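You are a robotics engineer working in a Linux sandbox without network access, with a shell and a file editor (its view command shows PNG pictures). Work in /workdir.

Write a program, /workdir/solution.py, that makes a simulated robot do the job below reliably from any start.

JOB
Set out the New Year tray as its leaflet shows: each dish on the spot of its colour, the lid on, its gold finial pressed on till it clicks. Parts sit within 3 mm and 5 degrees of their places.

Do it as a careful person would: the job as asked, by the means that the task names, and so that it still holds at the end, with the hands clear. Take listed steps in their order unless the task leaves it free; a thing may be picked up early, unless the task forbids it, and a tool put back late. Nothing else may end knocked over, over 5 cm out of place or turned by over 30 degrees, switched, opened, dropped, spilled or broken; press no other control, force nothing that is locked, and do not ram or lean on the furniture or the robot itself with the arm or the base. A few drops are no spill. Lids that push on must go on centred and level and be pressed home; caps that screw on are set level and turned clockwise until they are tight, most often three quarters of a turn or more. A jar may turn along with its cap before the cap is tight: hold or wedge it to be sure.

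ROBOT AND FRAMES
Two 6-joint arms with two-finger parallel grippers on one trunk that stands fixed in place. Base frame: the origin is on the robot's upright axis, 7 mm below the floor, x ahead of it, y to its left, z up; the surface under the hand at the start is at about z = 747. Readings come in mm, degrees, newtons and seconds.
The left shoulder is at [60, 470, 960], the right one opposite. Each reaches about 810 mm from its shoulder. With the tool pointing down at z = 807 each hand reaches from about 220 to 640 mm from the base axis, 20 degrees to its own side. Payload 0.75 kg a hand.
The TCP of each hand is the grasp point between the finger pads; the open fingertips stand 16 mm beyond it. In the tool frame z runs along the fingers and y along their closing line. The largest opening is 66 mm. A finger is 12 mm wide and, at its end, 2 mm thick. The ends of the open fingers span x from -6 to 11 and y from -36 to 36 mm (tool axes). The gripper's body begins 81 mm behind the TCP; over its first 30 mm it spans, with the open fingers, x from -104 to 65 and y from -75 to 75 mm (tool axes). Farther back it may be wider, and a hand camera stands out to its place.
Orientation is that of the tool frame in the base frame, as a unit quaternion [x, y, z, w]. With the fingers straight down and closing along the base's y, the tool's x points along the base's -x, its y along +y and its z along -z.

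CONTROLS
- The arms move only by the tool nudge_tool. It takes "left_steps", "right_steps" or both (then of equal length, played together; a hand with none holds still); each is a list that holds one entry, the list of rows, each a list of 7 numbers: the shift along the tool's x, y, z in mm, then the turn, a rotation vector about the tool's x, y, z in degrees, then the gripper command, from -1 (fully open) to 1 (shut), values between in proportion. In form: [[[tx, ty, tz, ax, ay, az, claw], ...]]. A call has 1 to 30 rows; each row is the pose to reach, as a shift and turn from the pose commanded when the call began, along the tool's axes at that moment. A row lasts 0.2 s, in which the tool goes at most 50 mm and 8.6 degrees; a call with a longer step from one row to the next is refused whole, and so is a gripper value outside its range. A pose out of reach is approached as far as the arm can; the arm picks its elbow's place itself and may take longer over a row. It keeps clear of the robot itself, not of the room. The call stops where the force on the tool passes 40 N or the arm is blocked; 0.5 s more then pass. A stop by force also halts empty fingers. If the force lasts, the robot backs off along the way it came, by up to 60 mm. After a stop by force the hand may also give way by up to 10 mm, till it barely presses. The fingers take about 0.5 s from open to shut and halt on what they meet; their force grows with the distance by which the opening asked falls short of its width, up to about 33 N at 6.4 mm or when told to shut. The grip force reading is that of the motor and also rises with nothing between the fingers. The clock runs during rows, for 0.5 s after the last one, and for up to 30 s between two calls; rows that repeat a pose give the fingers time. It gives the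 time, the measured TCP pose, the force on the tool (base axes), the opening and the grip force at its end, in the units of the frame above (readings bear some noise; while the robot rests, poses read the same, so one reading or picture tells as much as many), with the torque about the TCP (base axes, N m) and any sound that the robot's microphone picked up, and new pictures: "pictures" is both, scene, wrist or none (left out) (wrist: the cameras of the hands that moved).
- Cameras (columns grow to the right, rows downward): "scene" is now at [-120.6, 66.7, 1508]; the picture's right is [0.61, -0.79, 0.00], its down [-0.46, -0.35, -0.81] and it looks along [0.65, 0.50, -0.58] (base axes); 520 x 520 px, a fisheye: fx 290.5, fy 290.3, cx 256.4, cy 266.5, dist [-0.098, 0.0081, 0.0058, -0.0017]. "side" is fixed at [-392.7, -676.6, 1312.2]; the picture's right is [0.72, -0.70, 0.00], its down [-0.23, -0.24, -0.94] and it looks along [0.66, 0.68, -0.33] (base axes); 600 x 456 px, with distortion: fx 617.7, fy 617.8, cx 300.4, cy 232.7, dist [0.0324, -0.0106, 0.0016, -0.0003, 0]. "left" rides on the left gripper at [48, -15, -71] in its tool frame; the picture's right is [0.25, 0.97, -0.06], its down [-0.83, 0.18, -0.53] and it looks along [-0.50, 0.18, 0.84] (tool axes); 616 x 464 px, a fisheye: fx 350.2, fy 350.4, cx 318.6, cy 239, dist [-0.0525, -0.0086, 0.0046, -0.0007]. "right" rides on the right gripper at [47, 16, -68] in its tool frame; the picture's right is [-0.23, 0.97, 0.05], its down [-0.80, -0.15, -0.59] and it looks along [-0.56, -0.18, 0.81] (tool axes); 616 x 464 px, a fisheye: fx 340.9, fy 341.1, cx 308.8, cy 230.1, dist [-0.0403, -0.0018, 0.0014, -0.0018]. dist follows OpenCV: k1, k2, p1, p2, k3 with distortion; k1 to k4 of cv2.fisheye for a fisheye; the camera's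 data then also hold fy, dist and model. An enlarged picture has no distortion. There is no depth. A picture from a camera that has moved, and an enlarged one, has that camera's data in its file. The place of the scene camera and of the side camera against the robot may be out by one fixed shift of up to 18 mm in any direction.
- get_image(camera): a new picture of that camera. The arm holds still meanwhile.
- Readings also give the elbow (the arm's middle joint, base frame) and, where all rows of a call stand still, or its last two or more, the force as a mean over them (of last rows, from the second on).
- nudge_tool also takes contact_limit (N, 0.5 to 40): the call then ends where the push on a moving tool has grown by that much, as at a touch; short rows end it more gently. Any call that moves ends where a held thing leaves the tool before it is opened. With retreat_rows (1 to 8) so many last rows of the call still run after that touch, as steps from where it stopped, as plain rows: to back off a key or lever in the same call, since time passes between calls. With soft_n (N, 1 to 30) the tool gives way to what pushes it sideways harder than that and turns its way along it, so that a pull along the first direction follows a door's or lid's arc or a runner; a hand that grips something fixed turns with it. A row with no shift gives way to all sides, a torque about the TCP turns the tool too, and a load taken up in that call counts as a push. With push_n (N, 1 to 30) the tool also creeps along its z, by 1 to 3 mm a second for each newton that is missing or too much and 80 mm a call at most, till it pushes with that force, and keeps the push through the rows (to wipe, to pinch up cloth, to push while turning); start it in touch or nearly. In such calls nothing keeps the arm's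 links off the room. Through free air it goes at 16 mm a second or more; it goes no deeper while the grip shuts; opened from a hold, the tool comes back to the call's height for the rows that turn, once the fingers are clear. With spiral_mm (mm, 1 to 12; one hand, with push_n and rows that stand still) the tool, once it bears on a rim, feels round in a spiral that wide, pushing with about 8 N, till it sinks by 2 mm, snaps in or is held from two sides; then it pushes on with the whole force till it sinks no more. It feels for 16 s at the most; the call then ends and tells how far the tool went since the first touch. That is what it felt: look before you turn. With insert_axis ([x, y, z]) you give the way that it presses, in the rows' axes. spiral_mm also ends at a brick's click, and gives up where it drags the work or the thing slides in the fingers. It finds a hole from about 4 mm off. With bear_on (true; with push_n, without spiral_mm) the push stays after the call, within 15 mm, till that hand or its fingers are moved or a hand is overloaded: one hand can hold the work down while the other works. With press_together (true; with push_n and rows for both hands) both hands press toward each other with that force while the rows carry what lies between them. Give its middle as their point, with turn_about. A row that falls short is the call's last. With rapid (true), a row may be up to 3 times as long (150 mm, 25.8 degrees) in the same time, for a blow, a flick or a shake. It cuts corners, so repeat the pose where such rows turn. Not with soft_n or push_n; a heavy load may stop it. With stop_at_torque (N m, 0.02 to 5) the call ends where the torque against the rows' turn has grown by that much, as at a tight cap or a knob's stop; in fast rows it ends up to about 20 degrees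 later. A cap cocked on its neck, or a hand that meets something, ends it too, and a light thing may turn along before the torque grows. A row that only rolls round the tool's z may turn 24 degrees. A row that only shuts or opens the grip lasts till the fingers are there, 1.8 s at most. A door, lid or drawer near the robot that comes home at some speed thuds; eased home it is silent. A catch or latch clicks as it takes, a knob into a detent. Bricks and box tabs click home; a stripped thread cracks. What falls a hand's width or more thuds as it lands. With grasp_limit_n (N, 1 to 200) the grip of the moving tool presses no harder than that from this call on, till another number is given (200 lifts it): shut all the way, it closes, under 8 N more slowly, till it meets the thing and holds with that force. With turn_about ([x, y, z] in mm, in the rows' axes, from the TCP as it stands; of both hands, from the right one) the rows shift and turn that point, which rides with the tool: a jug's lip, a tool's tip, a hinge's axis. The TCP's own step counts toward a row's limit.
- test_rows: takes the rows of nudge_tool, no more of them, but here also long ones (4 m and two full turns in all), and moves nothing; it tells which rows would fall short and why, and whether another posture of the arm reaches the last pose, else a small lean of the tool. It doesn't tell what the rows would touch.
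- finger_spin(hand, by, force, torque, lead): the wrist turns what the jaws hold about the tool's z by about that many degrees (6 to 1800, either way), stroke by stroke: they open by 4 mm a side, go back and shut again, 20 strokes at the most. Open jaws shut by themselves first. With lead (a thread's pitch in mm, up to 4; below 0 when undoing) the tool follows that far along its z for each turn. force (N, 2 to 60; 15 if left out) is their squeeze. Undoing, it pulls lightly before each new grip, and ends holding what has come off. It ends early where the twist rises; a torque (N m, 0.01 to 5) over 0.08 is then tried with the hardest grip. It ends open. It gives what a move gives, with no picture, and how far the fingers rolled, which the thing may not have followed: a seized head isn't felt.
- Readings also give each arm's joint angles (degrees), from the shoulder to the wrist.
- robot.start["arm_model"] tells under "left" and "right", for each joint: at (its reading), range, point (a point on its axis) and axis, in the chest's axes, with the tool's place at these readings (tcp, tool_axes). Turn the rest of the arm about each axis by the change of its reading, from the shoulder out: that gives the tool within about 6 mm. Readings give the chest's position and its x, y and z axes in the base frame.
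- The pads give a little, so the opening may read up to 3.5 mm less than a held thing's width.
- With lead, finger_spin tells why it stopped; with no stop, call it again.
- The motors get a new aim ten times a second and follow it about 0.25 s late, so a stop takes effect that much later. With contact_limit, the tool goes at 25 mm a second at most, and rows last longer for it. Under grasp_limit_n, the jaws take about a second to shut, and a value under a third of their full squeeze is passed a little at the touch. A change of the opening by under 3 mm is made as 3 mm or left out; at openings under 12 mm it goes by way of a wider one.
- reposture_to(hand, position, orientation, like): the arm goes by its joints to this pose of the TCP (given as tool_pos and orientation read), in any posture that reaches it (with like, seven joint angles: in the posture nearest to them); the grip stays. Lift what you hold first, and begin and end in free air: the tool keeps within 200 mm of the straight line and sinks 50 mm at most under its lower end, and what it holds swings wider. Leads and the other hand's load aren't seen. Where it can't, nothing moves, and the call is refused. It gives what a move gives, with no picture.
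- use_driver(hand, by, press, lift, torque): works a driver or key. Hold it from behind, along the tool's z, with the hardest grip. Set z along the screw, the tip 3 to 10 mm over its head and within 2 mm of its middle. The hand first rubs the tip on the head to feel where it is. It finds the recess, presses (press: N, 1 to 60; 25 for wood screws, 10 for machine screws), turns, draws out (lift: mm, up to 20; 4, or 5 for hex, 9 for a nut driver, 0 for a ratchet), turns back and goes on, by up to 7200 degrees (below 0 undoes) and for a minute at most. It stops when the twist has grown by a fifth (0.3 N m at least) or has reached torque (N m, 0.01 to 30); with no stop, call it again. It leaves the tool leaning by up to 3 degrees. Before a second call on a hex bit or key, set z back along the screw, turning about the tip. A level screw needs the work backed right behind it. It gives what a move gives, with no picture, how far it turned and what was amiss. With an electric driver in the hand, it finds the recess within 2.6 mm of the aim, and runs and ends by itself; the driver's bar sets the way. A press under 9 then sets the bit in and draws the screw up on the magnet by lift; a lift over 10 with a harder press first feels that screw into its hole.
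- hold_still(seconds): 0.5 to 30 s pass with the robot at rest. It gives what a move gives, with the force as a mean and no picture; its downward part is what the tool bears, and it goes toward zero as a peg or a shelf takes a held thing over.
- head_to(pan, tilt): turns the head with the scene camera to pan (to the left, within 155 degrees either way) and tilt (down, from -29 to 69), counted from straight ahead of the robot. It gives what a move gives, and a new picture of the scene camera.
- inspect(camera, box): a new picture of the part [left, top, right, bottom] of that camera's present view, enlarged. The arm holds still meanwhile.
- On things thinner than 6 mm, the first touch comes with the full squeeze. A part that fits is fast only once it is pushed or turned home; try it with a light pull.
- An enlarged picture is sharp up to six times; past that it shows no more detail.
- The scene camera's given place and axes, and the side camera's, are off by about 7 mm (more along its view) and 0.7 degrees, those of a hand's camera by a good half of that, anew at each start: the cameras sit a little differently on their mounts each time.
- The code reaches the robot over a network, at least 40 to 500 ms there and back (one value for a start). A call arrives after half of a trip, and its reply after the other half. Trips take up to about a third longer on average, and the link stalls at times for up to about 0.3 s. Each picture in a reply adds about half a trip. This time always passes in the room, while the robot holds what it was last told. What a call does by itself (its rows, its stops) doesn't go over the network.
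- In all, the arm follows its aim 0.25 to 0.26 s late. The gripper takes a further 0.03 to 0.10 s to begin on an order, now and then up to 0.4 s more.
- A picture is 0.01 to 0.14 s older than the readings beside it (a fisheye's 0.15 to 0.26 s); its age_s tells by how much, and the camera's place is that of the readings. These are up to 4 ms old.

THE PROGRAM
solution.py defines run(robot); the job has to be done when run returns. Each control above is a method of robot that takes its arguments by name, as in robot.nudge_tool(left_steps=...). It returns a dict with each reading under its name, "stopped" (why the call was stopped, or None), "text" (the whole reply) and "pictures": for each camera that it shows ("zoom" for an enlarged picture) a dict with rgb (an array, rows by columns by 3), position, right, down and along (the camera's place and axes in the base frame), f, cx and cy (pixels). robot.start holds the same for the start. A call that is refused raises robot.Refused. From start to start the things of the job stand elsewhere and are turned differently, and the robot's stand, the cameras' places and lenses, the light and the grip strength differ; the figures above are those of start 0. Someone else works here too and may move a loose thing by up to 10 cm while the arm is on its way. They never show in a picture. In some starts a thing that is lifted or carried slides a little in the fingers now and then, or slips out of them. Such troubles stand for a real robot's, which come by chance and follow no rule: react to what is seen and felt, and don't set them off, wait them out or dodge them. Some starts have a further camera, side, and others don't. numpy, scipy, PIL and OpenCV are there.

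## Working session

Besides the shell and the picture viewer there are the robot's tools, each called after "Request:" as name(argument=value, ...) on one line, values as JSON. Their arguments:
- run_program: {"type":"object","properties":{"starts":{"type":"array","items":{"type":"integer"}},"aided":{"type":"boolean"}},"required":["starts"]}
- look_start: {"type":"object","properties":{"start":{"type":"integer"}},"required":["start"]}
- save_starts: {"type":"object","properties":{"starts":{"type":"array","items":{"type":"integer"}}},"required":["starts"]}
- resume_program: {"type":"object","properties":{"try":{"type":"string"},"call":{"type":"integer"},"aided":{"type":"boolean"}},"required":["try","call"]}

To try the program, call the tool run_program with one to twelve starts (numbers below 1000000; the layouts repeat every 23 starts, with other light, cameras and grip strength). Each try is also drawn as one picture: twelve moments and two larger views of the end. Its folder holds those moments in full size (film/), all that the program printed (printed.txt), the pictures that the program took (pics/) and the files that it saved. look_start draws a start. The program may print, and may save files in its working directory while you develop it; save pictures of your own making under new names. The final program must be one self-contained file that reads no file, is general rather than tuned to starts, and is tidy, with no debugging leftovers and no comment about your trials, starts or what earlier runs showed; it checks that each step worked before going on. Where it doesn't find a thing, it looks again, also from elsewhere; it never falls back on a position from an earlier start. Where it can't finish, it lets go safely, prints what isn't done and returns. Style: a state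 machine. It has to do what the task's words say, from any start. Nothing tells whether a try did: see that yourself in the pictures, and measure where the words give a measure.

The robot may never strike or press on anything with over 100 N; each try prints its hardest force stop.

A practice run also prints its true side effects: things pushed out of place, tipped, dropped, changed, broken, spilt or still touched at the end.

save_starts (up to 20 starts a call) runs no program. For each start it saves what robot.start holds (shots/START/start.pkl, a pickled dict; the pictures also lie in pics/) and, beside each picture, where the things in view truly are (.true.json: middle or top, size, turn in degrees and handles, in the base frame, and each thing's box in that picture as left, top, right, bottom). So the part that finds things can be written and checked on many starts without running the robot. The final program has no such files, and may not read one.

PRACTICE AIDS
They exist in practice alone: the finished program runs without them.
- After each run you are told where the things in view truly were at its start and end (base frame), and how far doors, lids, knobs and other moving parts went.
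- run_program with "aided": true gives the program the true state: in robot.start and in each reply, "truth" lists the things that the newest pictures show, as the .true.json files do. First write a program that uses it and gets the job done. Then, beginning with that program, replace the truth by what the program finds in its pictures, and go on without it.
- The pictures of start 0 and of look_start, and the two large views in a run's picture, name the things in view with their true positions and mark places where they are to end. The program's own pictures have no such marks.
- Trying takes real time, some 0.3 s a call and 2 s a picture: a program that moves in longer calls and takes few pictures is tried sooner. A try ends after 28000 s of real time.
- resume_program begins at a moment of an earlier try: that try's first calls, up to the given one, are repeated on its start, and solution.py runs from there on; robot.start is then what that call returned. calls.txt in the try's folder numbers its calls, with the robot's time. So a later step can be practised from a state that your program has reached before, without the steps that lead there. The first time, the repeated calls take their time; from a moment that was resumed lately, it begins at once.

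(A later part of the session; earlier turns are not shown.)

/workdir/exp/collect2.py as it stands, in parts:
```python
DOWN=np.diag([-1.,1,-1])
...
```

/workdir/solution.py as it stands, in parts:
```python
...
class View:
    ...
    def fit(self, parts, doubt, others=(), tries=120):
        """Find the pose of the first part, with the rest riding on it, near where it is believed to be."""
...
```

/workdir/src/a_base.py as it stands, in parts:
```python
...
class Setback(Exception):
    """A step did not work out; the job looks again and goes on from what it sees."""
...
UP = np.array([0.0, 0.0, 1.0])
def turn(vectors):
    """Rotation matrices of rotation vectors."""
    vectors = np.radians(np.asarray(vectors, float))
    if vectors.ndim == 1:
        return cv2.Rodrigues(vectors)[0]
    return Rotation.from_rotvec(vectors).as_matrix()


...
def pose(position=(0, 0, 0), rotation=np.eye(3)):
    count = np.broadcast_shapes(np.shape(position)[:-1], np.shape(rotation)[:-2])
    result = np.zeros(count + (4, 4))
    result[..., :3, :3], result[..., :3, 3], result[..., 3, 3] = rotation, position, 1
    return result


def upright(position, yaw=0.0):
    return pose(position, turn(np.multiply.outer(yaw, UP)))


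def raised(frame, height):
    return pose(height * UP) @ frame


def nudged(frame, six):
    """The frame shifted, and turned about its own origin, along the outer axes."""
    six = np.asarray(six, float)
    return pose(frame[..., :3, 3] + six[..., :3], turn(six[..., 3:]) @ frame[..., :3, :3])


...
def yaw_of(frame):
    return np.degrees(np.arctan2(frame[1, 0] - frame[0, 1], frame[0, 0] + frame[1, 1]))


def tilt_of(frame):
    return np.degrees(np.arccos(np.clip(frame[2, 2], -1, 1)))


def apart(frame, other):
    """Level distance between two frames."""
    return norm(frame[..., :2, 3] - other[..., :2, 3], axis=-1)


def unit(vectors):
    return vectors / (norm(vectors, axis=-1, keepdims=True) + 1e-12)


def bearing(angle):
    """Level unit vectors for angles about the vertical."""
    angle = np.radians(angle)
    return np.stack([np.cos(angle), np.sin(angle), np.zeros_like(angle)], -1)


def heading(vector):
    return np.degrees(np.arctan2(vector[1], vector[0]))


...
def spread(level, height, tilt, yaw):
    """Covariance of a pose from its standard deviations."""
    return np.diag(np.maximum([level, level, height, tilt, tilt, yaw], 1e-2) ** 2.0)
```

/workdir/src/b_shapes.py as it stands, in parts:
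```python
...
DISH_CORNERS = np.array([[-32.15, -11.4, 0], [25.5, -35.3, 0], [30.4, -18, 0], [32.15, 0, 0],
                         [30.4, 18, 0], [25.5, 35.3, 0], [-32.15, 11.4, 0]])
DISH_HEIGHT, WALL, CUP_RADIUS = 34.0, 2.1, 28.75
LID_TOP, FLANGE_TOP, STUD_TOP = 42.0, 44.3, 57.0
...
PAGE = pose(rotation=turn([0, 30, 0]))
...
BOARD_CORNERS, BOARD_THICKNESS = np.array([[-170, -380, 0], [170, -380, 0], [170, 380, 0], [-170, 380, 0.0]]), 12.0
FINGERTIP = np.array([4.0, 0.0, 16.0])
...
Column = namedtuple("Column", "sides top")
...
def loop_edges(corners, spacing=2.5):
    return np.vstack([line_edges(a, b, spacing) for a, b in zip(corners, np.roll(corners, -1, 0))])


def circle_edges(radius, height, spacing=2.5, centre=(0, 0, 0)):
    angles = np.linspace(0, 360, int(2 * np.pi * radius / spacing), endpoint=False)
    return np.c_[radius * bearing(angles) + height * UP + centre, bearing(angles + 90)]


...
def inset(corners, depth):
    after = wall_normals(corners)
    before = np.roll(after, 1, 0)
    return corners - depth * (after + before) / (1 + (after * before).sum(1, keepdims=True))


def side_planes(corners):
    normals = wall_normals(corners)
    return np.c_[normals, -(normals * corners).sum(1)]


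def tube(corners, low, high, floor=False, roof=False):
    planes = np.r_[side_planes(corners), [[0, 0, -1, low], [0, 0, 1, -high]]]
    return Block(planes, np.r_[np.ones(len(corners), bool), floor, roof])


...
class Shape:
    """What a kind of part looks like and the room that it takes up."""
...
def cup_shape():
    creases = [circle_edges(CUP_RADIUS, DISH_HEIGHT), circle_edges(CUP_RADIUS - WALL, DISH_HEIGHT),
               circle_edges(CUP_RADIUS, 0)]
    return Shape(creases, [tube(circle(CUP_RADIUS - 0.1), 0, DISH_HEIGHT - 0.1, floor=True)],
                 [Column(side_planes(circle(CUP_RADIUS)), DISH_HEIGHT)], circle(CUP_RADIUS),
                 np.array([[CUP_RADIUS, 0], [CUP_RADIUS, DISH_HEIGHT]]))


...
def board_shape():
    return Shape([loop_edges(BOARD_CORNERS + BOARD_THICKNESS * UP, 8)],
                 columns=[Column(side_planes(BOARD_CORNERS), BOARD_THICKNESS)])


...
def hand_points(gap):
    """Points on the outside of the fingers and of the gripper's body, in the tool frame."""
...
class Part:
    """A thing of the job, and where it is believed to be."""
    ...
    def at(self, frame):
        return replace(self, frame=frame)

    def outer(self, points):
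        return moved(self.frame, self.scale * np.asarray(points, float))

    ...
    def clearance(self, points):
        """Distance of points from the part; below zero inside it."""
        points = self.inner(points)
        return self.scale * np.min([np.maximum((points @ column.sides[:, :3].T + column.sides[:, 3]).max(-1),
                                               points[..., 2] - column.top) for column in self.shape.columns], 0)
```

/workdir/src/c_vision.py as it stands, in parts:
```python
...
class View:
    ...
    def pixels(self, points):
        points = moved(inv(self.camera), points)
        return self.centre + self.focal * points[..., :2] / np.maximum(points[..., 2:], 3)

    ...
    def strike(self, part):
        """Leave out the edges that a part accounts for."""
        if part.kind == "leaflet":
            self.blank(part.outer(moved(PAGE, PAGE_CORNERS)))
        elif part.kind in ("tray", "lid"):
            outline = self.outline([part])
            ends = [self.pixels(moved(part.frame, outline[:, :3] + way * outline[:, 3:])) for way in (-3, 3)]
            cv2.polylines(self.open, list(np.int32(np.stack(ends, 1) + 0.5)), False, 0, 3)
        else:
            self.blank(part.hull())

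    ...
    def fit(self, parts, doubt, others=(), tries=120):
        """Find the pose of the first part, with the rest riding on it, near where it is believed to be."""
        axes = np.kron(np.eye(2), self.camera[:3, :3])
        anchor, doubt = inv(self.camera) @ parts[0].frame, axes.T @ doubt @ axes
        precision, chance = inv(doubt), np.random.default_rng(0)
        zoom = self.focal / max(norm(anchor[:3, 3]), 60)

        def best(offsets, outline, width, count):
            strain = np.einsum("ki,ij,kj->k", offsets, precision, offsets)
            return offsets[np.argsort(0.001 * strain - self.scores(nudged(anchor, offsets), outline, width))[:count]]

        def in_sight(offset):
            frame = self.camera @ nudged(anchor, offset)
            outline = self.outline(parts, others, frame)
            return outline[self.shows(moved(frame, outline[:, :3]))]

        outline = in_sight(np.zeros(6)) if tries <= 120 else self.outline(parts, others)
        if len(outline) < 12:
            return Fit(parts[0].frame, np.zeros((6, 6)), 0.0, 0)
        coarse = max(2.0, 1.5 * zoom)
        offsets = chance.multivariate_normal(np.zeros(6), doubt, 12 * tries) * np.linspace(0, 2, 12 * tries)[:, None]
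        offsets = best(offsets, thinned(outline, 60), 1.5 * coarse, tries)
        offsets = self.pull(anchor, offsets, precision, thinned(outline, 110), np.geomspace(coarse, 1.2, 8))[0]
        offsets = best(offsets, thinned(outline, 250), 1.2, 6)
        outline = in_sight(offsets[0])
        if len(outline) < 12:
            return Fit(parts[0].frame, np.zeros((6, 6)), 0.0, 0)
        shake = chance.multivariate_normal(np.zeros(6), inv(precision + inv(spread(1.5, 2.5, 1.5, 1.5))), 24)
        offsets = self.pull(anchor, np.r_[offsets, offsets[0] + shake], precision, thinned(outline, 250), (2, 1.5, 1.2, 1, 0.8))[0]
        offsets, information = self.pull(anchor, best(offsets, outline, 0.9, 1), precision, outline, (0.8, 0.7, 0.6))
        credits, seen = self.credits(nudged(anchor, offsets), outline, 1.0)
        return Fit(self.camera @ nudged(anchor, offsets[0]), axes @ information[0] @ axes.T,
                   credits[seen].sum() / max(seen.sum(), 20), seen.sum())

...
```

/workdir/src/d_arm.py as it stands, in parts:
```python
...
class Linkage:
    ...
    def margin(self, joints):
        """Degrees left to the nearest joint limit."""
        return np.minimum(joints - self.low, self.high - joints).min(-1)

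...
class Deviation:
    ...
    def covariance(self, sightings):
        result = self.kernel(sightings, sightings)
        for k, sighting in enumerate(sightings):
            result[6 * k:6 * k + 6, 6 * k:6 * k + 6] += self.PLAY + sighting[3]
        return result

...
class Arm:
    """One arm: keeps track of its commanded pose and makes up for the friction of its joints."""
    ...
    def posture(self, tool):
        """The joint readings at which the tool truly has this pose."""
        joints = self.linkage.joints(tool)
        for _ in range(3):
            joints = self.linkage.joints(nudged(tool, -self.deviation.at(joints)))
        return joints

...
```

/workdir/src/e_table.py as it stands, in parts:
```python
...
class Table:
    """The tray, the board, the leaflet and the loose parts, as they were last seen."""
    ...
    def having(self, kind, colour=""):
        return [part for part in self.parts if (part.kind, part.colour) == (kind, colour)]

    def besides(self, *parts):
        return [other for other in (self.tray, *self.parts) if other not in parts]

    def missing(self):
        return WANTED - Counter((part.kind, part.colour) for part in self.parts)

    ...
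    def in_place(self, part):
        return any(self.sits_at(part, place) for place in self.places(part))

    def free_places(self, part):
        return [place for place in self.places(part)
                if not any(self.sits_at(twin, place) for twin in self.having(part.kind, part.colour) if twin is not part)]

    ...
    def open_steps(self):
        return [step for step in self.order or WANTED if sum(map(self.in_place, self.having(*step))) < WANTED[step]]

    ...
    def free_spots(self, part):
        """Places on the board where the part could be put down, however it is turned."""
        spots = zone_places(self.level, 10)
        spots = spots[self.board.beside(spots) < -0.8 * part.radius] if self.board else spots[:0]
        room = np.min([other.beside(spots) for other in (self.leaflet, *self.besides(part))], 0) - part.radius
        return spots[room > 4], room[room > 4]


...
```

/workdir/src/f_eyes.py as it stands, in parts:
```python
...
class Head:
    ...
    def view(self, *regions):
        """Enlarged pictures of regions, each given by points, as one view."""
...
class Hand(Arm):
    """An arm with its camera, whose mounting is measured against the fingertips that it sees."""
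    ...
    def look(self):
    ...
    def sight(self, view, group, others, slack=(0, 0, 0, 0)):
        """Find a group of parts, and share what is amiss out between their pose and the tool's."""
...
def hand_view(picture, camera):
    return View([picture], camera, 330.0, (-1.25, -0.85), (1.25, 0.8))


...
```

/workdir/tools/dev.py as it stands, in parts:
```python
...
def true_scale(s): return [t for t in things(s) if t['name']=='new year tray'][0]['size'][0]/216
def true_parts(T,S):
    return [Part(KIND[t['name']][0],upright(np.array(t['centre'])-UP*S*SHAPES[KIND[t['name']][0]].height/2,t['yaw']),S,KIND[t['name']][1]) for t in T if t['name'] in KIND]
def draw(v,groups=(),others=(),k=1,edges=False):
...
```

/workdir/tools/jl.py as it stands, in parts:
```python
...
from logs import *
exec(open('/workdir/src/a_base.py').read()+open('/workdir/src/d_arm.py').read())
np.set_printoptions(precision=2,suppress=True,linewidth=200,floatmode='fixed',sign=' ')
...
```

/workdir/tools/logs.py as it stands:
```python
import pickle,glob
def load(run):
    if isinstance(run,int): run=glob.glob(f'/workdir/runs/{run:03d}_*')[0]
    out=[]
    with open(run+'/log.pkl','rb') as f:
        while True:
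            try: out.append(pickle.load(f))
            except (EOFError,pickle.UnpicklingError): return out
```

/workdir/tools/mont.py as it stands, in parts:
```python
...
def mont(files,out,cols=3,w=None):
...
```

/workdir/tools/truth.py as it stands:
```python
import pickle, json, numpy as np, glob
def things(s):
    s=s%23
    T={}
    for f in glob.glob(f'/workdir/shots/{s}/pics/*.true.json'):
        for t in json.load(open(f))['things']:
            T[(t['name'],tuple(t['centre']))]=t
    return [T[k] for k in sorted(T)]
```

```bash
cd /workdir && cat > /tmp/t7.py <<'E'
exec(open('/workdir/tools/dev.py').read())
OUT=[]
for run in sorted(glob.glob('runs/012_*')):
    s=int(run.split('start')[1]);L=load(run);TS=true_scale(s);TP=true_parts(things(s),TS)
    looks=[(L[i][1],L[i+1]) for i in range(len(L)) if L[i][0]=='mark' and 'reading' in L[i][1]]
    class R:
        start=L[0][2]
        def get_image(s,camera):
            m,c=looks.pop(0);H[camera].gap=m['gap'];return c[2]
    r=R();H={k:Hand(r,k) for k in('left','right')}
    while looks:
        m,c=looks[0];h=H[c[1]['camera']];view=h.look();p=min(TP,key=lambda p:apart(p.frame,h.tool)) if m['tag']!='tray' else [p for p in TP if p.kind=='tray'][0]
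        ok=h.sight(view,[p],[q for q in TP if q is not p])
        if p.kind in('cup','finial','lid'): OUT.append((s,view.rgb,view.open,view.camera,p.kind,view.fit([p],spread(2,2,.3,.1)).frame,p.frame,TS,c[2]['pictures'][h.side]))
pickle.dump(OUT,open('/tmp/round.pkl','wb'))
ims=[]
for kind,n in(('cup',3),('finial',3)):
  for s,rgb,op,cam,k,f,f0,S,pic in [o for o in OUT if o[4]==kind][:n]:
    v=hand_view(pic,cam);v.open=op;p=Part(k,f,S);K=2 if k=='cup' else 4;im=draw(v,[[p]],k=K,edges=True);u=np.int32(v.pixels(p.outer(17*UP))*K);ims.append(im[max(u[1]-230,0):u[1]+230,max(u[0]-230,0):u[0]+230])
mont(ims,'/tmp/a.png',3)
E
python /tmp/t7.py
```

```text
(no output)
```

View /tmp/a.png

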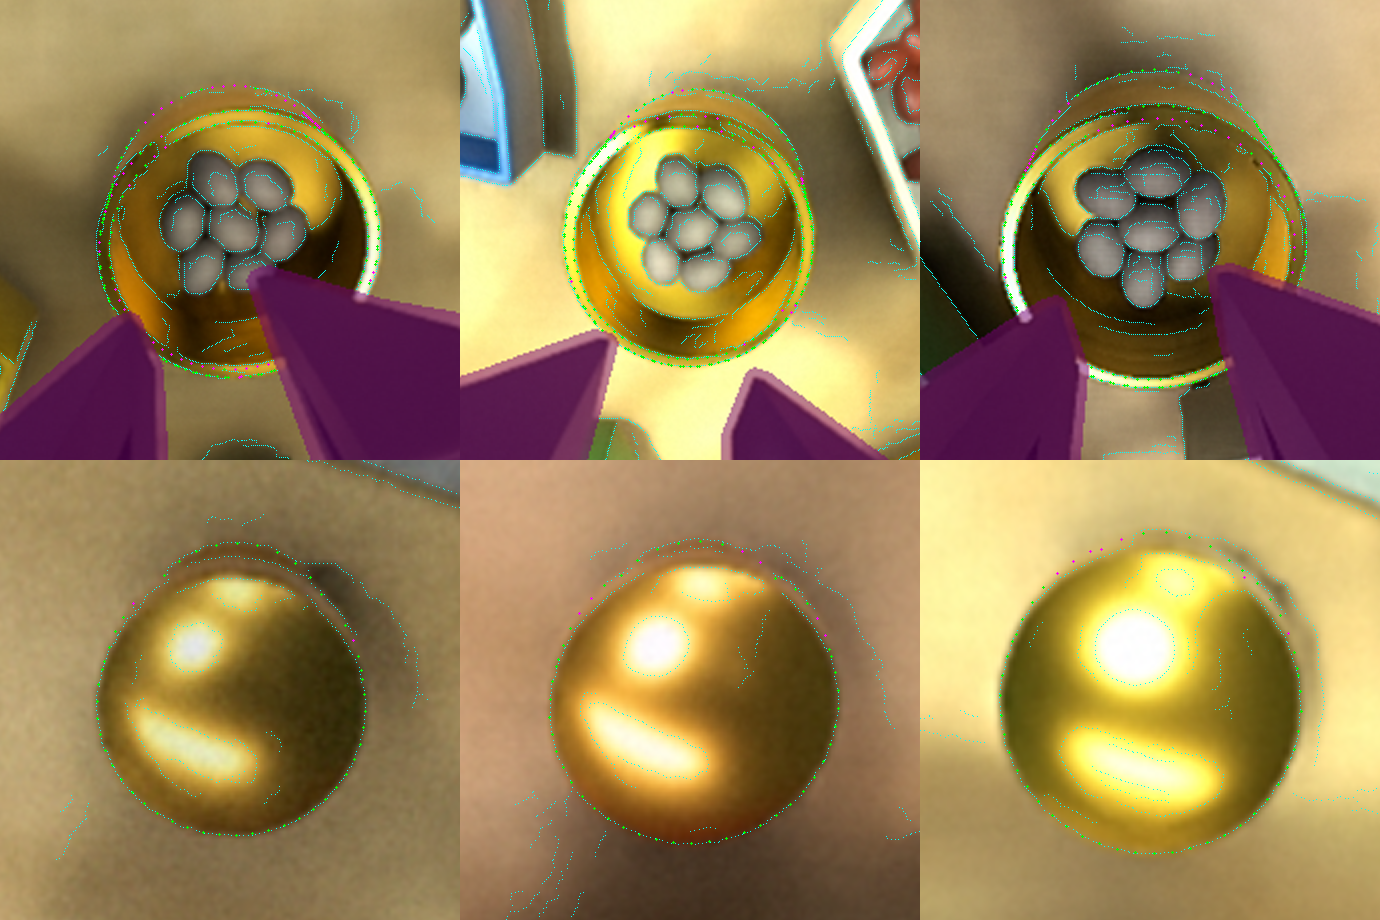

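```bash
cd /workdir && python - <<'E'
s=open('src/c_vision.py').read()
s=s.replace("offsets = chance.multivariate_normal(np.zeros(6), doubt, 12 * tries) * np.linspace(0, 2, 12 * tries)[:, None]","offsets = scatter(doubt, 12 * tries) * np.linspace(0, 2, 12 * tries)[:, None]")
s=s.replace("shake = chance.multivariate_normal(np.zeros(6), inv(precision + inv(spread(1.5, 2.5, 1.5, 1.5))), 24)","shake = scatter(inv(precision + inv(spread(1.5, 2.5, 1.5, 1.5))), 24)")
s=s.replace("precision, chance = inv(doubt), np.random.default_rng(0)\n        zoom = self.focal / max(norm(anchor[:3, 3]), 60)","precision, zoom = inv(doubt), self.focal / max(norm(anchor[:3, 3]), 60)")
s+='''

def scatter(doubt, count):
    """Random nudges with this covariance."""
    variances, axes = np.linalg.eigh(doubt)
    return np.random.default_rng(0).normal(size=(count, 6)) * np.sqrt(abs(variances)) @ axes.T
'''
s=s.replace('''        """Leave out the edges that a part accounts for."""
''','''        """Leave out the edges that a part accounts for."""
''')
open('src/c_vision.py','w').write(s)
s=open('src/b_shapes.py').read()
s=s.replace('''    return Shape([loop_edges(BOARD_CORNERS + BOARD_THICKNESS * UP, 8)],
                 columns=[Column(side_planes(BOARD_CORNERS), BOARD_THICKNESS)])''','''    return Shape([loop_edges(BOARD_CORNERS + height * UP, 8) for height in (0, BOARD_THICKNESS)],
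                 [tube(inset(BOARD_CORNERS, 0.1), -1, BOARD_THICKNESS - 0.1, roof=True)],
                 [Column(side_planes(BOARD_CORNERS), BOARD_THICKNESS)])''')
s=s.replace("circle_edges(CUP_RADIUS - WALL, DISH_HEIGHT)","circle_edges(CUP_RADIUS - CUP_WALL, DISH_HEIGHT)").replace("DISH_HEIGHT, WALL, CUP_RADIUS = 34.0, 2.1, 28.75","DISH_HEIGHT, WALL, CUP_RADIUS, CUP_WALL = 34.0, 2.1, 28.75, 2.4")
open('src/b_shapes.py','w').write(s)
E
cat > src/g_plan.py <<'E'


# ---------------------------------------------------------------- planning

# How a kind of part is taken: the width between the fingers, how deep they reach (with its cost),
# how far the hand may lean, and how far each finger opens to let go.
Handling = namedtuple("Handling", "width depths leans release")
BY_THE_WALL = Handling(WALL, ((10, 0), (7.5, 1)), (0, 12, -12, 22, -22, 32, -32), 2.6)
HANDLING = {"dish": BY_THE_WALL, "cup": BY_THE_WALL._replace(depths=((10, 0),)),
            "lid": Handling(12, ((9.5, 0),), (0, 8, -8, 16, -16, 24, -24), 8),
            "finial": Handling(30, ((13, 0),), (0, 8, -8, 16, -16, 24, -24), 8)}

# grip is the tool's pose in the part's frame; place is where the part is to stand.
Move = namedtuple("Move", "cost hand part grip place")


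def grip_sites(kind):
    """Points where the fingers can close, each with the direction along their width and a cost."""
    if kind != "dish":
        radius = CUP_RADIUS - CUP_WALL / 2 if kind == "cup" else 0
        return [(radius * bearing(angle), angle + 90, 0) for angle in np.arange(0, 360 if radius else 180, 15.0)]
    corners = inset(DISH_CORNERS, WALL / 2)
    walls = np.roll(corners, -1, 0) - corners
    return [(corners[k] + share * walls[k], heading(walls[k]), cost) for k, share, cost in (
        (2, 0.5, 0), (3, 0.5, 0), (0, 0.48, 0), (5, 0.52, 0), (0, 0.62, 0.8), (5, 0.38, 0.8), (0, 0.34, 0.8), (5, 0.66, 0.8))]


def grips_of(part):
    """The ways to take a part, and what each costs."""
    handling, grips, costs = HANDLING[part.kind], [], []
    for (point, yaw, cost), flip, lean, (depth, extra) in product(
            grip_sites(part.kind), (0, 180), handling.leans, handling.depths):
        depth = depth * min(part.scale, 1) - 4 * abs(np.sin(np.radians(lean)))
        grips.append(upright(part.scale * point + (part.height - depth / 2) * UP, yaw + flip)
                     @ pose(rotation=turn([0, 180 + lean, 0])) @ pose(depth / 2 / np.cos(np.radians(lean)) * UP - FINGERTIP))
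        costs.append(cost + extra + 2.2 * (lean / handling.leans[-1]) ** 2)
    return np.array(grips), np.array(costs)


def room_for(tools, gap, others):
    """How near the hand comes to other things, in each of its poses."""
    points = hand_points(gap) @ tools[:, :3, :3].transpose(0, 2, 1) + tools[:, None, :3, 3]
    room = np.full(points.shape[:2], 30.0)
    for other in others:
        near = points[..., 2] < other.frame[2, 3] + other.height + 30
        if other.shape.footprint is not None:
            near &= norm(points[..., :2] - other.frame[:2, 3], axis=-1) < other.radius + 30
        margin = 20 if other.kind == "leaflet" else 0
        room[near] = np.minimum(room[near], other.clearance(points[near]) - margin)
    return room.min(1)


def reach_costs(hand, tools):
    """How awkward tool poses are for the arm, and the wrist's spin in each."""
    tools = nudged(tools, -hand.deviation.at(hand.linkage.joints(pose(tools[:, :3, 3].mean(0), DOWN))))
    low, high = (hand.linkage.joints(raised(tools, height)) for height in (0, 55))
    margin = np.minimum(hand.linkage.margin(low), hand.linkage.margin(high))
    costs = 3 * (np.maximum(40 - margin, 0) / 28) ** 2 + (low[:, 3] / 45) ** 2
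    return np.where(margin > 12, costs, np.inf), low[:, 5]


class Planner:
    """Finds the easiest way to bring one part to its place, if need be by way of a free spot."""

    def __init__(self, table, hands, part, whim):
        """whim varies the costs, so that a way that has failed is not chosen again and again."""
        self.table, self.hands, self.part = table, hands, part
        self.others = [table.leaflet, *table.besides(part)]
        self.width = HANDLING[part.kind].width * part.scale
        self.grips, self.costs = grips_of(part)
        self.costs += min(whim, 3) * np.random.default_rng(whim).random(len(self.costs))

    def ends(self, hand, frames, taking):
        """Costs and wrist spins, by pose and grip, of taking or leaving the part in these poses."""
        tools = (np.asarray(frames)[:, None] @ self.grips).reshape(-1, 4, 4)
        costs, spins = reach_costs(hand, tools)
        able = np.isfinite(costs)
        if taking:
            room = room_for(tools[able], self.width + 8, self.others)
            costs[able] += np.where(room > 0, 0.15 * np.maximum(5 - room, 0) ** 2, np.inf)
        else:
            room = room_for(tools[able], self.width + 2 * HANDLING[self.part.kind].release, self.others)
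            costs[able] += np.where(room > -5.5, 0.12 * np.maximum(2 - room, 0) ** 2, np.inf)
        return costs.reshape(len(frames), -1), spins.reshape(len(frames), -1)

    def legs(self, starts, goals):
        """The best move for each pair of a start and a goal, by start and goal."""
        totals = []
        for hand in self.hands:
            (taking, before), (leaving, after) = self.ends(hand, starts, True), self.ends(hand, goals, False)
            totals.append(taking[:, None] + leaving + self.costs + ((before[:, None] - after) / 200) ** 2)
        totals = np.concatenate(totals, -1)
        return [[Move(costs.min(), self.hands[costs.argmin() // len(self.grips)], self.part,
                      self.grips[costs.argmin() % len(self.grips)], goal) for costs, goal in zip(row, goals)] for row in totals]

    def goals(self):
        yaws = [0] if self.part.kind == "dish" else range(0, 360, 15)
        return [place @ upright([0, 0, 0], yaw) for place in self.table.free_places(self.part) for yaw in yaws]

    def direct(self):
        return cheapest(self.legs([self.part.frame], self.goals())[0])

    def stopovers(self):
        """Poses on free spots of the board, spread over it, and what the lack of room costs at each."""
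        spots, room = self.table.free_spots(self.part)
        frames, costs = [], []
        while len(spots):
            best = room.argmax()
            frames += [upright(spots[best], yaw) for yaw in range(0, 360, 30)]
            costs += [0.02 * max(14 - room[best], 0) ** 2] * 12
            far = norm(spots - spots[best], axis=1) > 35
            spots, room = spots[far], room[far]
        return frames, costs

    def indirect(self):
        """The first of two moves, with the cost of both."""
        frames, costs = self.stopovers()
        if not frames:
            return None
        return cheapest(first._replace(cost=first.cost + cheapest(seconds).cost + cost + 3) for first, seconds, cost
                        in zip(self.legs([self.part.frame], frames)[0], self.legs(frames, self.goals()), costs))

    def aside(self, away):
        """A move that only takes the part from where it is, and keeps it away from a pose."""
        frames, costs = self.stopovers()
        if not frames:
            return None
        return cheapest(move._replace(cost=move.cost + cost) for move, cost in zip(self.legs([self.part.frame], frames)[0], costs)
                        if min(apart(move.place, away), apart(move.place, self.part.frame)) > 100)


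def cheapest(moves):
    return min(filter(None, moves), key=lambda move: move.cost, default=None)


def next_move(table, hands, parts, whim):
    """The best move toward getting one of the parts placed; None if there is none."""
    planners = [Planner(table, hands, part, whim) for part in parts]
    move = cheapest(planner.direct() for planner in planners)
    if move.cost > 3.5:
        move = cheapest([move, *(planner.indirect() for planner in planners)])
    if move.cost == np.inf:
        loose = [other for other in table.parts if other not in parts and not table.in_place(other)]
        nearest = sorted(loose, key=lambda other: apart(other.frame, parts[0].frame))[:3]
        move = cheapest([move, *(Planner(table, hands, other, whim).aside(parts[0].frame) for other in nearest)])
    return move if move.cost < np.inf else None


def route(hand, part, grip, goal):
    """Poses of a held, level part on its way to the goal, bowed toward the shoulder where reach calls for it."""
    shares = np.linspace(0, 1, 25)
    line = np.linspace(part.frame[:3, 3], goal[:3, 3], len(shares))
    inward = np.sin(np.pi * shares)[:, None] * unit((hand.linkage.shoulder - line) * [1, 1, 0])
    spin = yaw_of(inv(part.frame) @ goal)
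    for bow, extra in product((0, 40, 80, -60, 130, 200), (0, -360, 360)):
        frames = upright(line + bow * inward, yaw_of(part.frame) + shares * (spin + extra))
        joints = np.array([hand.posture(frame @ grip) for frame in frames])
        if hand.linkage.margin(joints).min() > 3 and abs(np.diff(joints, axis=0)).max() < 60:
            return frames
    raise Setback(f"there is no way to carry the {part}")
E
cat > /tmp/t8.py <<'E'
exec(open('/workdir/tools/dev.py').read())
for s in range(23):
    class R: start=pickle.load(open(f'/workdir/shots/{s}/start.pkl','rb'))
    H=[Arm(R,k) for k in('left','right')];S=true_scale(s);TP=true_parts(things(s),S);tray=[p for p in TP if p.kind=='tray'][0]
    T=Table.__new__(Table);T.tray=tray;T.scale=S;T.level=tray.frame[2,3];T.parts=[p for p in TP if p is not tray];T.spots=list(COLOURS)*2
    b=[t for t in things(s) if 'board' in t['name']][0];l=[t for t in things(s) if 'leaflet' in t['name']][0]
    T.board=Part('board',upright([*b['centre'][:2],T.level-12],b['yaw']+90),1);T.leaflet=Part('leaflet',upright([*l['centre'][:2],T.level-8],l['yaw']+90)@pose([-96,0,0]),1)
    T.order=[('cup',''),*[('dish',c) for c in COLOURS],('lid',''),('finial','')];o=[];t=time.time()
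    while T.open_steps() and len(o)<30:
        m=next_move(T,H,[p for p in T.having(*T.open_steps()[0]) if not T.in_place(p)],0)
        if not m: o.append('STUCK');break
        try: route(m.hand,m.part.at(raised(m.part.frame,45)),m.grip,raised(m.place,45));r=''
        except Setback: r='NOROUTE'
        m.part.frame=m.place;lean=180-tilt_of(m.grip);tight=room_for((m.place@m.grip)[None],7,T.besides(m.part))[0]<0
        o.append('%s%s%s%s%s:%.0f%s'%('R' if m.hand is H[1] else '',str(m.part)[0],'' if T.in_place(m.part) else '>','%.0f'%lean if lean>1 else '','T'*tight,m.cost,r))
    print(s,*o,'%.0fs'%(time.time()-t))
E
python /tmp/t8.py 2>&1 | grep -v Warn
```

```text
Traceback (most recent call last):
  File "/tmp/t8.py", line 15, in <module>
    o.append('%s%s%s%s%s:%.0f%s'%('R' if m.hand is H[1] else '',str(m.part)[0],'' if T.in_place(m.part) else '>','%.0f'%lean if lean>1 else '','T'*tight,m.cost,r))
                                                                                                                                               ~~~^~~~~~
TypeError: can't multiply sequence by non-int of type 'numpy.bool'
```

```bash
cd /workdir && sed -i "s/'T'\*tight/'T'*int(tight)/" /tmp/t8.py && python /tmp/t8.py 2>&1 | grep -v Warn
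```

```text
0 c12:2 g12:2 g22:7 w:0 w12:4 b12:1 f>8:1 f>8:0 f>8:0 f>8:0 f>8:0 f>8:0 f>8:0 f>8:0 f>8:0 f>8:0 f>8:0 f>8:0 f>8:0 f>8:0 f>8:0 f>8:0 f>8:0 f>8:0 f>8:0 f>8:0 f>8:0 f>8:0 f>8:0 f>8:0 400s
Traceback (most recent call last):
  File "/tmp/t8.py", line 6, in <module>
    b=[t for t in things(s) if 'board' in t['name']][0];l=[t for t in things(s) if 'leaflet' in t['name']][0]
                                                          ~~~~~~~~~~~~~~~~~~~~~~~~~~~~~~~~~~~~~~~~~~~~~~~~^^^
IndexError: list index out of range
```

```bash
cd /workdir && python - <<'E'
s=open('src/g_plan.py').read()
a=s.index('def room_for');b=s.index('def reach_costs')
s=s[:a]+'''def room_for(tools, gap, others):
    """How near the hand comes to other things in each of its poses, up to an ample distance."""
    points = np.einsum("kij,pj->kpi", tools[:, :3, :3], hand_points(gap), optimize=True) + tools[:, None, :3, 3]
    room = np.full(len(tools), AMPLE_ROOM)
    owners, numbers = np.nonzero(points[..., 2] < AMPLE_ROOM + max(
        other.frame[2, 3] + other.height for other in others if other.kind != "leaflet"))
    low = points[owners, numbers]
    x, y, z = low.T.copy()
    for other in others:
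        if other.kind == "leaflet":
            page = other.frame @ PAGE
            room = np.minimum(room, page[:3, 3] @ page[:3, 0] - (points @ page[:3, 0]).max(1, initial=-np.inf) - 20)
            continue
        near = z < other.frame[2, 3] + other.height + AMPLE_ROOM
        if other.kind != "board":
            near &= (x - other.frame[0, 3]) ** 2 + (y - other.frame[1, 3]) ** 2 < (other.radius + AMPLE_ROOM) ** 2
        np.minimum.at(room, owners[near], other.clearance(low[near]))
    return room


'''+s[b:]
s=s.replace('''            page = other.frame @ PAGE
            room = np.minimum(room, page[:3, 3] @ page[:3, 0] - (points @ page[:3, 0]).max(1, initial=-np.inf) - 20)
''','''            near = other.clearance(tools[:, :3, 3]) < 170
            room[near] = np.minimum(room[near], other.clearance(points[near]).min(1) - 20)
''')
s=s.replace("(0, 12, -12, 22, -22, 32, -32)","(0, 13, -13, 25, -25, 36, -36, 46, -46)").replace("2.2 * (lean / handling.leans[-1]) ** 2","4.5 * (lean / handling.leans[-1]) ** 2")
s=s.replace("# grip is the tool's","AMPLE_ROOM = 10.0\n\n# grip is the tool's")
s=s.replace("[table.leaflet, *table.besides(part)]","table.obstacles(part)")
s=s.replace('''        while len(spots):
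            best = room.argmax()''','''        while len(spots) and len(frames) < 150:
            best = (np.minimum(room, 16) - 0.03 * norm(spots - self.part.frame[:3, 3], axis=1)).argmax()''')
s=s.replace('''        nearest = sorted(loose, key=lambda other: apart(other.frame, parts[0].frame))[:3]
''','''        nearest = [other for other in loose if apart(other.frame, parts[0].frame) < other.radius + parts[0].radius + 15]
''')
open('src/g_plan.py','w').write(s)
s=open('src/e_table.py').read()
s=s.replace('''    def missing(self):''','''    def obstacles(self, part):
        return [*filter(None, (self.board, self.leaflet)), *self.besides(part)]

    def missing(self):''')
open('src/e_table.py','w').write(s)
s=open('/tmp/t8.py').read()
s=s.replace("l=[t for t in things(s) if 'leaflet' in t['name']][0]","l=([t for t in things(s) if 'leaflet' in t['name']]+[dict(centre=tray.frame[:3,3]+[270,0,0],yaw=-90)])[0]").replace("len(o)<30","len(o)<20").replace("for s in range(23):","for s in eval(sys.argv[1]):")
open('/tmp/t8.py','w').write(s)
E
export OMP_NUM_THREADS=1 OPENBLAS_NUM_THREADS=1; (timeout 550 python -u /tmp/t8.py 'range(12)' > /tmp/o1 2>&1 & timeout 550 python -u /tmp/t8.py 'range(12,23)' > /tmp/o2 2>&1; wait); cat /tmp/o1 /tmp/o2
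```

```text
0 c13:2 g13:2 g25:7 w:0 w13:4 b13:1 STUCK 1s
1 Rc>13:5 c:0 g:1 Rg>36:13 g13:2 Rw>13:5 w:1 Rw>13:9 w13:2 Rb>:5 b:1 STUCK 5s
2 Rc>:5 c13:1 g:1 g>25:10 g:1 Rw>:5 w:1 w25T:8 Rb>:6 b:2 Rb>13:11 b25:4 Ry>:6 y13:3 Ry>25:22 Ry>25:11 y13:4 l:1 f8:1 9s
3 c:1 g13:1 g:2 w:1 w:2 b13:1 b13:3 y13:3 Ry>36:14 y13:3 l:0 f8:2 1s
4 c36:7 g:1 g36:8 Rw>13:5 w:0 Rw>25:10 w13:2 b13:4 Rb>:5 b:1 yT:5 Ry>36:26 y36T:11 l:0 f8:1 5s
5 c13:2 g:0 Rg>13:9 g13:3 w25:4 STUCK 2s
6 Rc>25:11 c13:4 g:2 Rg>25:13 g25:4 Rw>13:9 w:2 STUCK 3s
7 c13:3 g:1 Rg>25:9 g:2 w13:1 Rw>:4 w:1 b25:4 Rb>25:11 b:3 y:0 Ry>13:9 y13:4 l:0 f8:1 3s
8 Rc>13:7 c13:2 g25:6 Rg>36:13 g:1 w25:4 Rw>46:22 w25:4 Rb>:7 b13:3 STUCK 4s
9 Rc>13:8 c13:2 g25:4 Rg>25:10 g13:3 Rw>13:7 w13:2 Rw>25:14 w25:4 b:1 Rb>25:14 b36:7 y36T:13 Ry>:17 Ry>13:8 y25:4 l8:1 f:1 7s
10 Rc>36:12 c13:1 g:1 Rg>36:14 g13:4 Rw>36:12 w:1 STUCK 2s
11 c13:4 Rg>13:8 g13:1 g>36:13 g13:3 Rw>13:8 w13:1 Rw>25:15 w25:8 b:0 Rb>13:12 b36:7 y13:2 Ry>:6 y:1 l:0 f8:1 5s
12 c13:1 g13:2 Rg>:7 g13:2 w13:2 w25T:9 b:0 b:1 Ry>13:9 y:2 y>46:21NOROUTE y13:4 l:0 f8:1 3s
13 c25:4 g:1 Rg>13:7 g:2 Rw>13:8 w13:3 Rw>46:22 w13:5 b:1 Rb>13:13 b36:8 y13:4 Ry>13:18 Ry>13:9 y13:3 l:1 f8:1 6s
14 c13:2 g:0 g>36:10 g13:1 Rw>13:7 w13:2 Rw>13:11 w13:4 b13:1 b13:3 y:2 y13:3 l:0 f8:1 3s
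15 c13:3 g:1 g13:3 w13:0 w13:1 b36:9 STUCK 1s
16 c13:1 g:2 g25:5 Rw>13:6 w13:2 Rw>25:15 w25:6 b:1 Rb>25:18 Rb>13:7 b13:2 y13T:5 Ry>:6 y:1 l:0 f:0 4s
17 c13:3 Rg>:8 g25:5 Rg>25:12 g13:3 w:0 w13:2 b:2 b>46:19 b25:3 y25T:8 Ry>:10 y25:5 l:0 f:1 5s
18 c13:3 g25:4 Rg>13:9 g25:4 w13:1 w13:5 Rb>13:10 b:3 Rb>36:18 b25:8 y:0 Ry>:5 y:2 l:0 f:0 4s
19 Rc>25:9 c13:2 Rg>25:9 g13:1 y>36:8 STUCK 2s
20 c13:4 g13:1 g13:2 w:1 Rw>:7 w13:2 Rb>13:8 b:3 b36:13 Ry>:5 y:1 Ry>25:15 y25T:7 l:0 f:1 5s
21 c25:5 g25:5 Rg>25:10 g:2 w13:3 Rw>13:8 w13:3 b13:1 Rb>13:8 b25:4 Ry>:5 y13:1 Ry>13:17 Ry>13:8 y13:3 l:0 f8:2 6s
22 c25:5 g:2 Rg>13:8 g13:3 Rw>25:11 w13:3 Rw>36:20 w36:8 b13:1 b36:8 y:0 y:2 l:0 f8:1 3s
```

```bash
cd /workdir && python - <<'E'
s=open('/tmp/t8.py').read()
s=s.replace("if not m: o.append('STUCK');break","""if not m:
            o.append('STUCK')
            for p in [p for p in T.having(*T.open_steps()[0]) if not T.in_place(p)]:
                P=Planner(T,H,p,0);o.append('\\n     %s %s spots %d near %.0f'%(p,p.frame[:2,3],len(P.stopovers()[0])/12,min(apart(q.frame,p.frame) for q in T.besides(p))))
                for h in H: tl=p.frame@P.grips;o.append('| d %.0f wrist %.0f reach %d room %d'%(norm(p.frame[:2,3]-h.linkage.shoulder[:2]),norm(tl[:,:3,3]-200*tl[:,:3,2]-h.linkage.shoulder,axis=1).min(),np.isfinite(reach_costs(h,tl)[0]).sum(),np.isfinite(P.ends(h,[p.frame],True)[0]).sum()))
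            break""")
open('/tmp/t8.py','w').write(s)
E
python /tmp/t8.py '(0,1,5,6,8,10,15,19)' | grep spots; python -c "
import sys;sys.path[:0]=['tools']
from truth import *
print(sorted([int(min(np.hypot(t['centre'][0]-60,t['centre'][1]-y) for y in(470,-470))) for s in range(23) for t in things(s) if 'dish' in t['name'] or 'cup' in t['name']])[-30:])"; cat exp/fing.py | head -30 | cut -c1-220
```

```text
     blue dish [634. -42.] spots 13 near 151 | d 769 wrist 603 reach 0 room 0 | d 716 wrist 568 reach 0 room 0 1s
     blue dish [ 563. -209.] spots 13 near 206 | d 845 wrist 688 reach 0 room 0 | d 567 wrist 407 reach 84 room 84 4s
     white dish [596. -63.] spots 13 near 220 | d 756 wrist 600 reach 0 room 0 | d 673 wrist 558 reach 0 room 0 2s
     white dish [ 590. -105.] spots 13 near 120 | d 782 wrist 638 reach 0 room 0 | d 644 wrist 484 reach 46 room 46 3s
     blue dish [617.   1.] spots 13 near 155 | d 728 wrist 566 reach 0 room 0 | d 730 wrist 587 reach 0 room 0 4s
     white dish [ 677. -199.] spots 13 near 219 | d 910 wrist 770 reach 0 room 0 | d 674 wrist 509 reach 19 room 19 2s
     blue dish [626. -60.] spots 13 near 293 | d 775 wrist 611 reach 0 room 0 | d 699 wrist 557 reach 0 room 0 1s
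     green dish [633. -21.] spots 13 near 104 | d 755 wrist 600 reach 0 room 0 | d 728 wrist 573 reach 0 room 0 2s
[657, 657, 657, 659, 661, 661, 662, 664, 664, 666, 670, 672, 672, 673, 673, 674, 677, 681, 682, 685, 686, 688, 689, 698, 706, 711, 716, 723, 727, 728]
import sys; sys.path[:0]=['/workdir/tools','/workdir/exp']
from geo import *; from mont import mont
log=pickle.load(open('/workdir/runs/004_start0/log.pkl','rb'))
r=[r for t,r in log if t=='tray'][1];v=View(r['pictures']['zoom'])
def tool(d,h): return pose(d[h+'_tool_pos'],Rot.from_quat(d[h+'_orientation']).as_matrix())
X=inv(v.T)@tool(r,'left')
names='xa ya xb yb xA yA xC yC zt'.split()
def lines(p,sg,g=33):
    xa,ya,xb,yb,xA,yA,xC,yC,zt=p
    a=[xa,sg*(g+ya),zt];b=[xb,sg*(g+yb),zt];a2=[xa,sg*(g+yb),zt]
    return [(a,[xA,sg*(g+yA),-10]),(a2,b),(b,[xC,sg*(g+yC),-35])]
obs={-1:[((209,380),(0,403)),((211,380),(210,409)),((210,409),(85,615))],1:[((430,426),(600,518)),((428,426),(417,451)),((417,451),(450,615))]}
def res(x):
    o=[]
    for sg in obs:
        for (a,b),(u,w) in zip(lines(x[:9],sg),obs[sg]):
            q=v.proj(ap(X@pose(x[9:]),np.array([a,b])));t=np.subtract(w,u);n=np.array([-t[1],t[0]])/np.hypot(*t);o+=list((q-u)@n)
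    return np.r_[o,x[9:]/3,(x[3])*5,(x[8]-16)*5]
p=least_squares(res,[6,1,-6,0,12,16,-12,0,16,0,0,0]).x;p=np.array([8.3,1.6,-2.4,.3,14.5,12,-21,4.4,16.]);p0=p.copy()
def model(p):
    o=[seg(a,b,n) for sg in(-1,1) for (a,b),n in zip(lines(p,sg),(14,4,14))]
    return [np.concatenate(x) for x in zip(*o)]
V=[];X0=[];xs=[]
for s in range(28):
    d=pickle.load(open(f'/workdir/shots/{s}/start.pkl','rb'))
    for h in('left','right'):
        v=View(d['pictures'][h]);X=inv(v.T)@tool(d,h);P,D=model(p)
        g=np.mgrid[-10:10.1:1,-10:10.1:1,-12:12.1:1.5].reshape(3,-1).T
        Pc=ap(X,P)[None]+g[:,None];uv=v.proj(Pc);t=v.proj(ap(X,P+D))-v.proj(ap(X,P));t/=np.linalg.norm(t,axis=1,keepdims=True);n=np.stack([-t[:,1],t[:,0]],1)
        sgn=np.r_[np.ones(14),-np.ones(18),-np.ones(14),np.ones(18)][:,None];L=np.clip(v.im.max(2),50,110)
```

```bash
cd /workdir && python - <<'E'
s=open('src/d_arm.py').read()
s=s.replace('''        """Degrees left to the nearest joint limit."""
        return np.minimum(joints - self.low, self.high - joints).min(-1)''','''        """Room left to the nearest joint limit; a degree of the shoulder counts most."""
        return (np.minimum(joints - self.low, self.high - joints) * [1, 4, 1, 1, 1, 1.5]).min(-1)''')
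open('src/d_arm.py','w').write(s)
s=open('src/g_plan.py').read()
s=s.replace('''        frames, costs = [], []
        while len(spots) and len(frames) < 150:
            best = (np.minimum(room, 16) - 0.03 * norm(spots - self.part.frame[:3, 3], axis=1)).argmax()''','''        frames, costs = [], []
        while len(spots) and len(frames) < 140:
            stretch = np.max([norm(spots - hand.linkage.shoulder, axis=1) for hand in self.hands], 0)
            best = (np.minimum(room, 16) - 0.08 * stretch).argmax()''').replace("spread over it","within both arms' reach if possible")
open('src/g_plan.py','w').write(s)
E
export OMP_NUM_THREADS=1 OPENBLAS_NUM_THREADS=1; (timeout 550 python -u /tmp/t8.py 'range(12)' > /tmp/o1 2>&1 & timeout 550 python -u /tmp/t8.py 'range(12,23)' > /tmp/o2 2>&1; wait); cat /tmp/o1 /tmp/o2 | sed -E 's/ [a-z](13|8)?:[0-4]\b//g'
```

```text
0 g25:5 Rb>36:10 Ry>:3 2s
1 Rc>13:3 Rg>25:6 Rw>13:3 Rw>:4 Rb>:3 Rb>:3 Ry>:3 Ry>13:4 6s
2 Rc>:3 g>25:6 w25:3 Rw>:4 Rb>:3 Rb>13:4 Ry>:3 Ry>13:4 6s
3 Ry>25:7 1s
4 c25:4 g25:3 Rw>:4 Rw>13:5 Rb>:3 yT:2 Ry>25:5 4s
5 Rg>:4 w25:2 Rw>36:9 1s
6 c36:4 Rg>25:6 Rw>13:4 Rw>25:7 w25:2 b25:2 b>36:10 Ry>:4 3s
7 Rg>13:5 Rw>:3 b25:2 Rb>25:6 Ry>:3 2s
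8 Rc>:3 g25:2 Rg>25:6 Rw>36:9 Rb>:3 b>46:13 Ry>:4 4s
9 Rc>13:4 g25:2 Rg>13:5 Rw>:4 Rw>25:7 Rb>13:5 Ry>:3 y>36:9 4s
10 Rc>25:6 g36:6 Rw>25:7 Rw>36:11 w25:3 b>46:14 b25:2 Ry>:4 y>25:6 6s
11 Rg>13:4 g>25:7 Rw>13:4 Rw>13:5 Rb>13:4 Ry>:3 4s
12 g25:3 w25:3 Ry>13:4 Ry>36:8 2s
13 Rg>13:4 Rw>:3 Rw>36:8 Rb>:4 Ry>13:4 3s
14 g>25:6 w25:4 Rw>13:4 2s
15 b36:4 Rb>36:9 2s
16 Rw>:3 Rw>25:6 Rb>13:4 Ry>:3 3s
17 Rg>:5 g25:2 Rg>25:7 b>36:8 Ry>:3 y>25:5 4s
18 Rg>:4 Rb>13:4 Rb>25:6 Ry>:3 3s
19 Rc>13:4 Rg>25:5 Rg>46:14 g25:2 Rw>25:8 w25:3 Rb>:4 Rb>13:7 b25:3 Ry>:3 Ry>36:10 y25:2 5s
20 Rw>:3 Rb>13:3 b>36:8 Ry>:3 Ry>25:5 4s
21 c25:2 g25:2 Rg>25:5 Rw>:4 Rb>:3 y13T:3 Ry>:4 2s
22 c25:2 Rg>13:4 Rw>13:6 Rw>25:7 b25:4 2s
```

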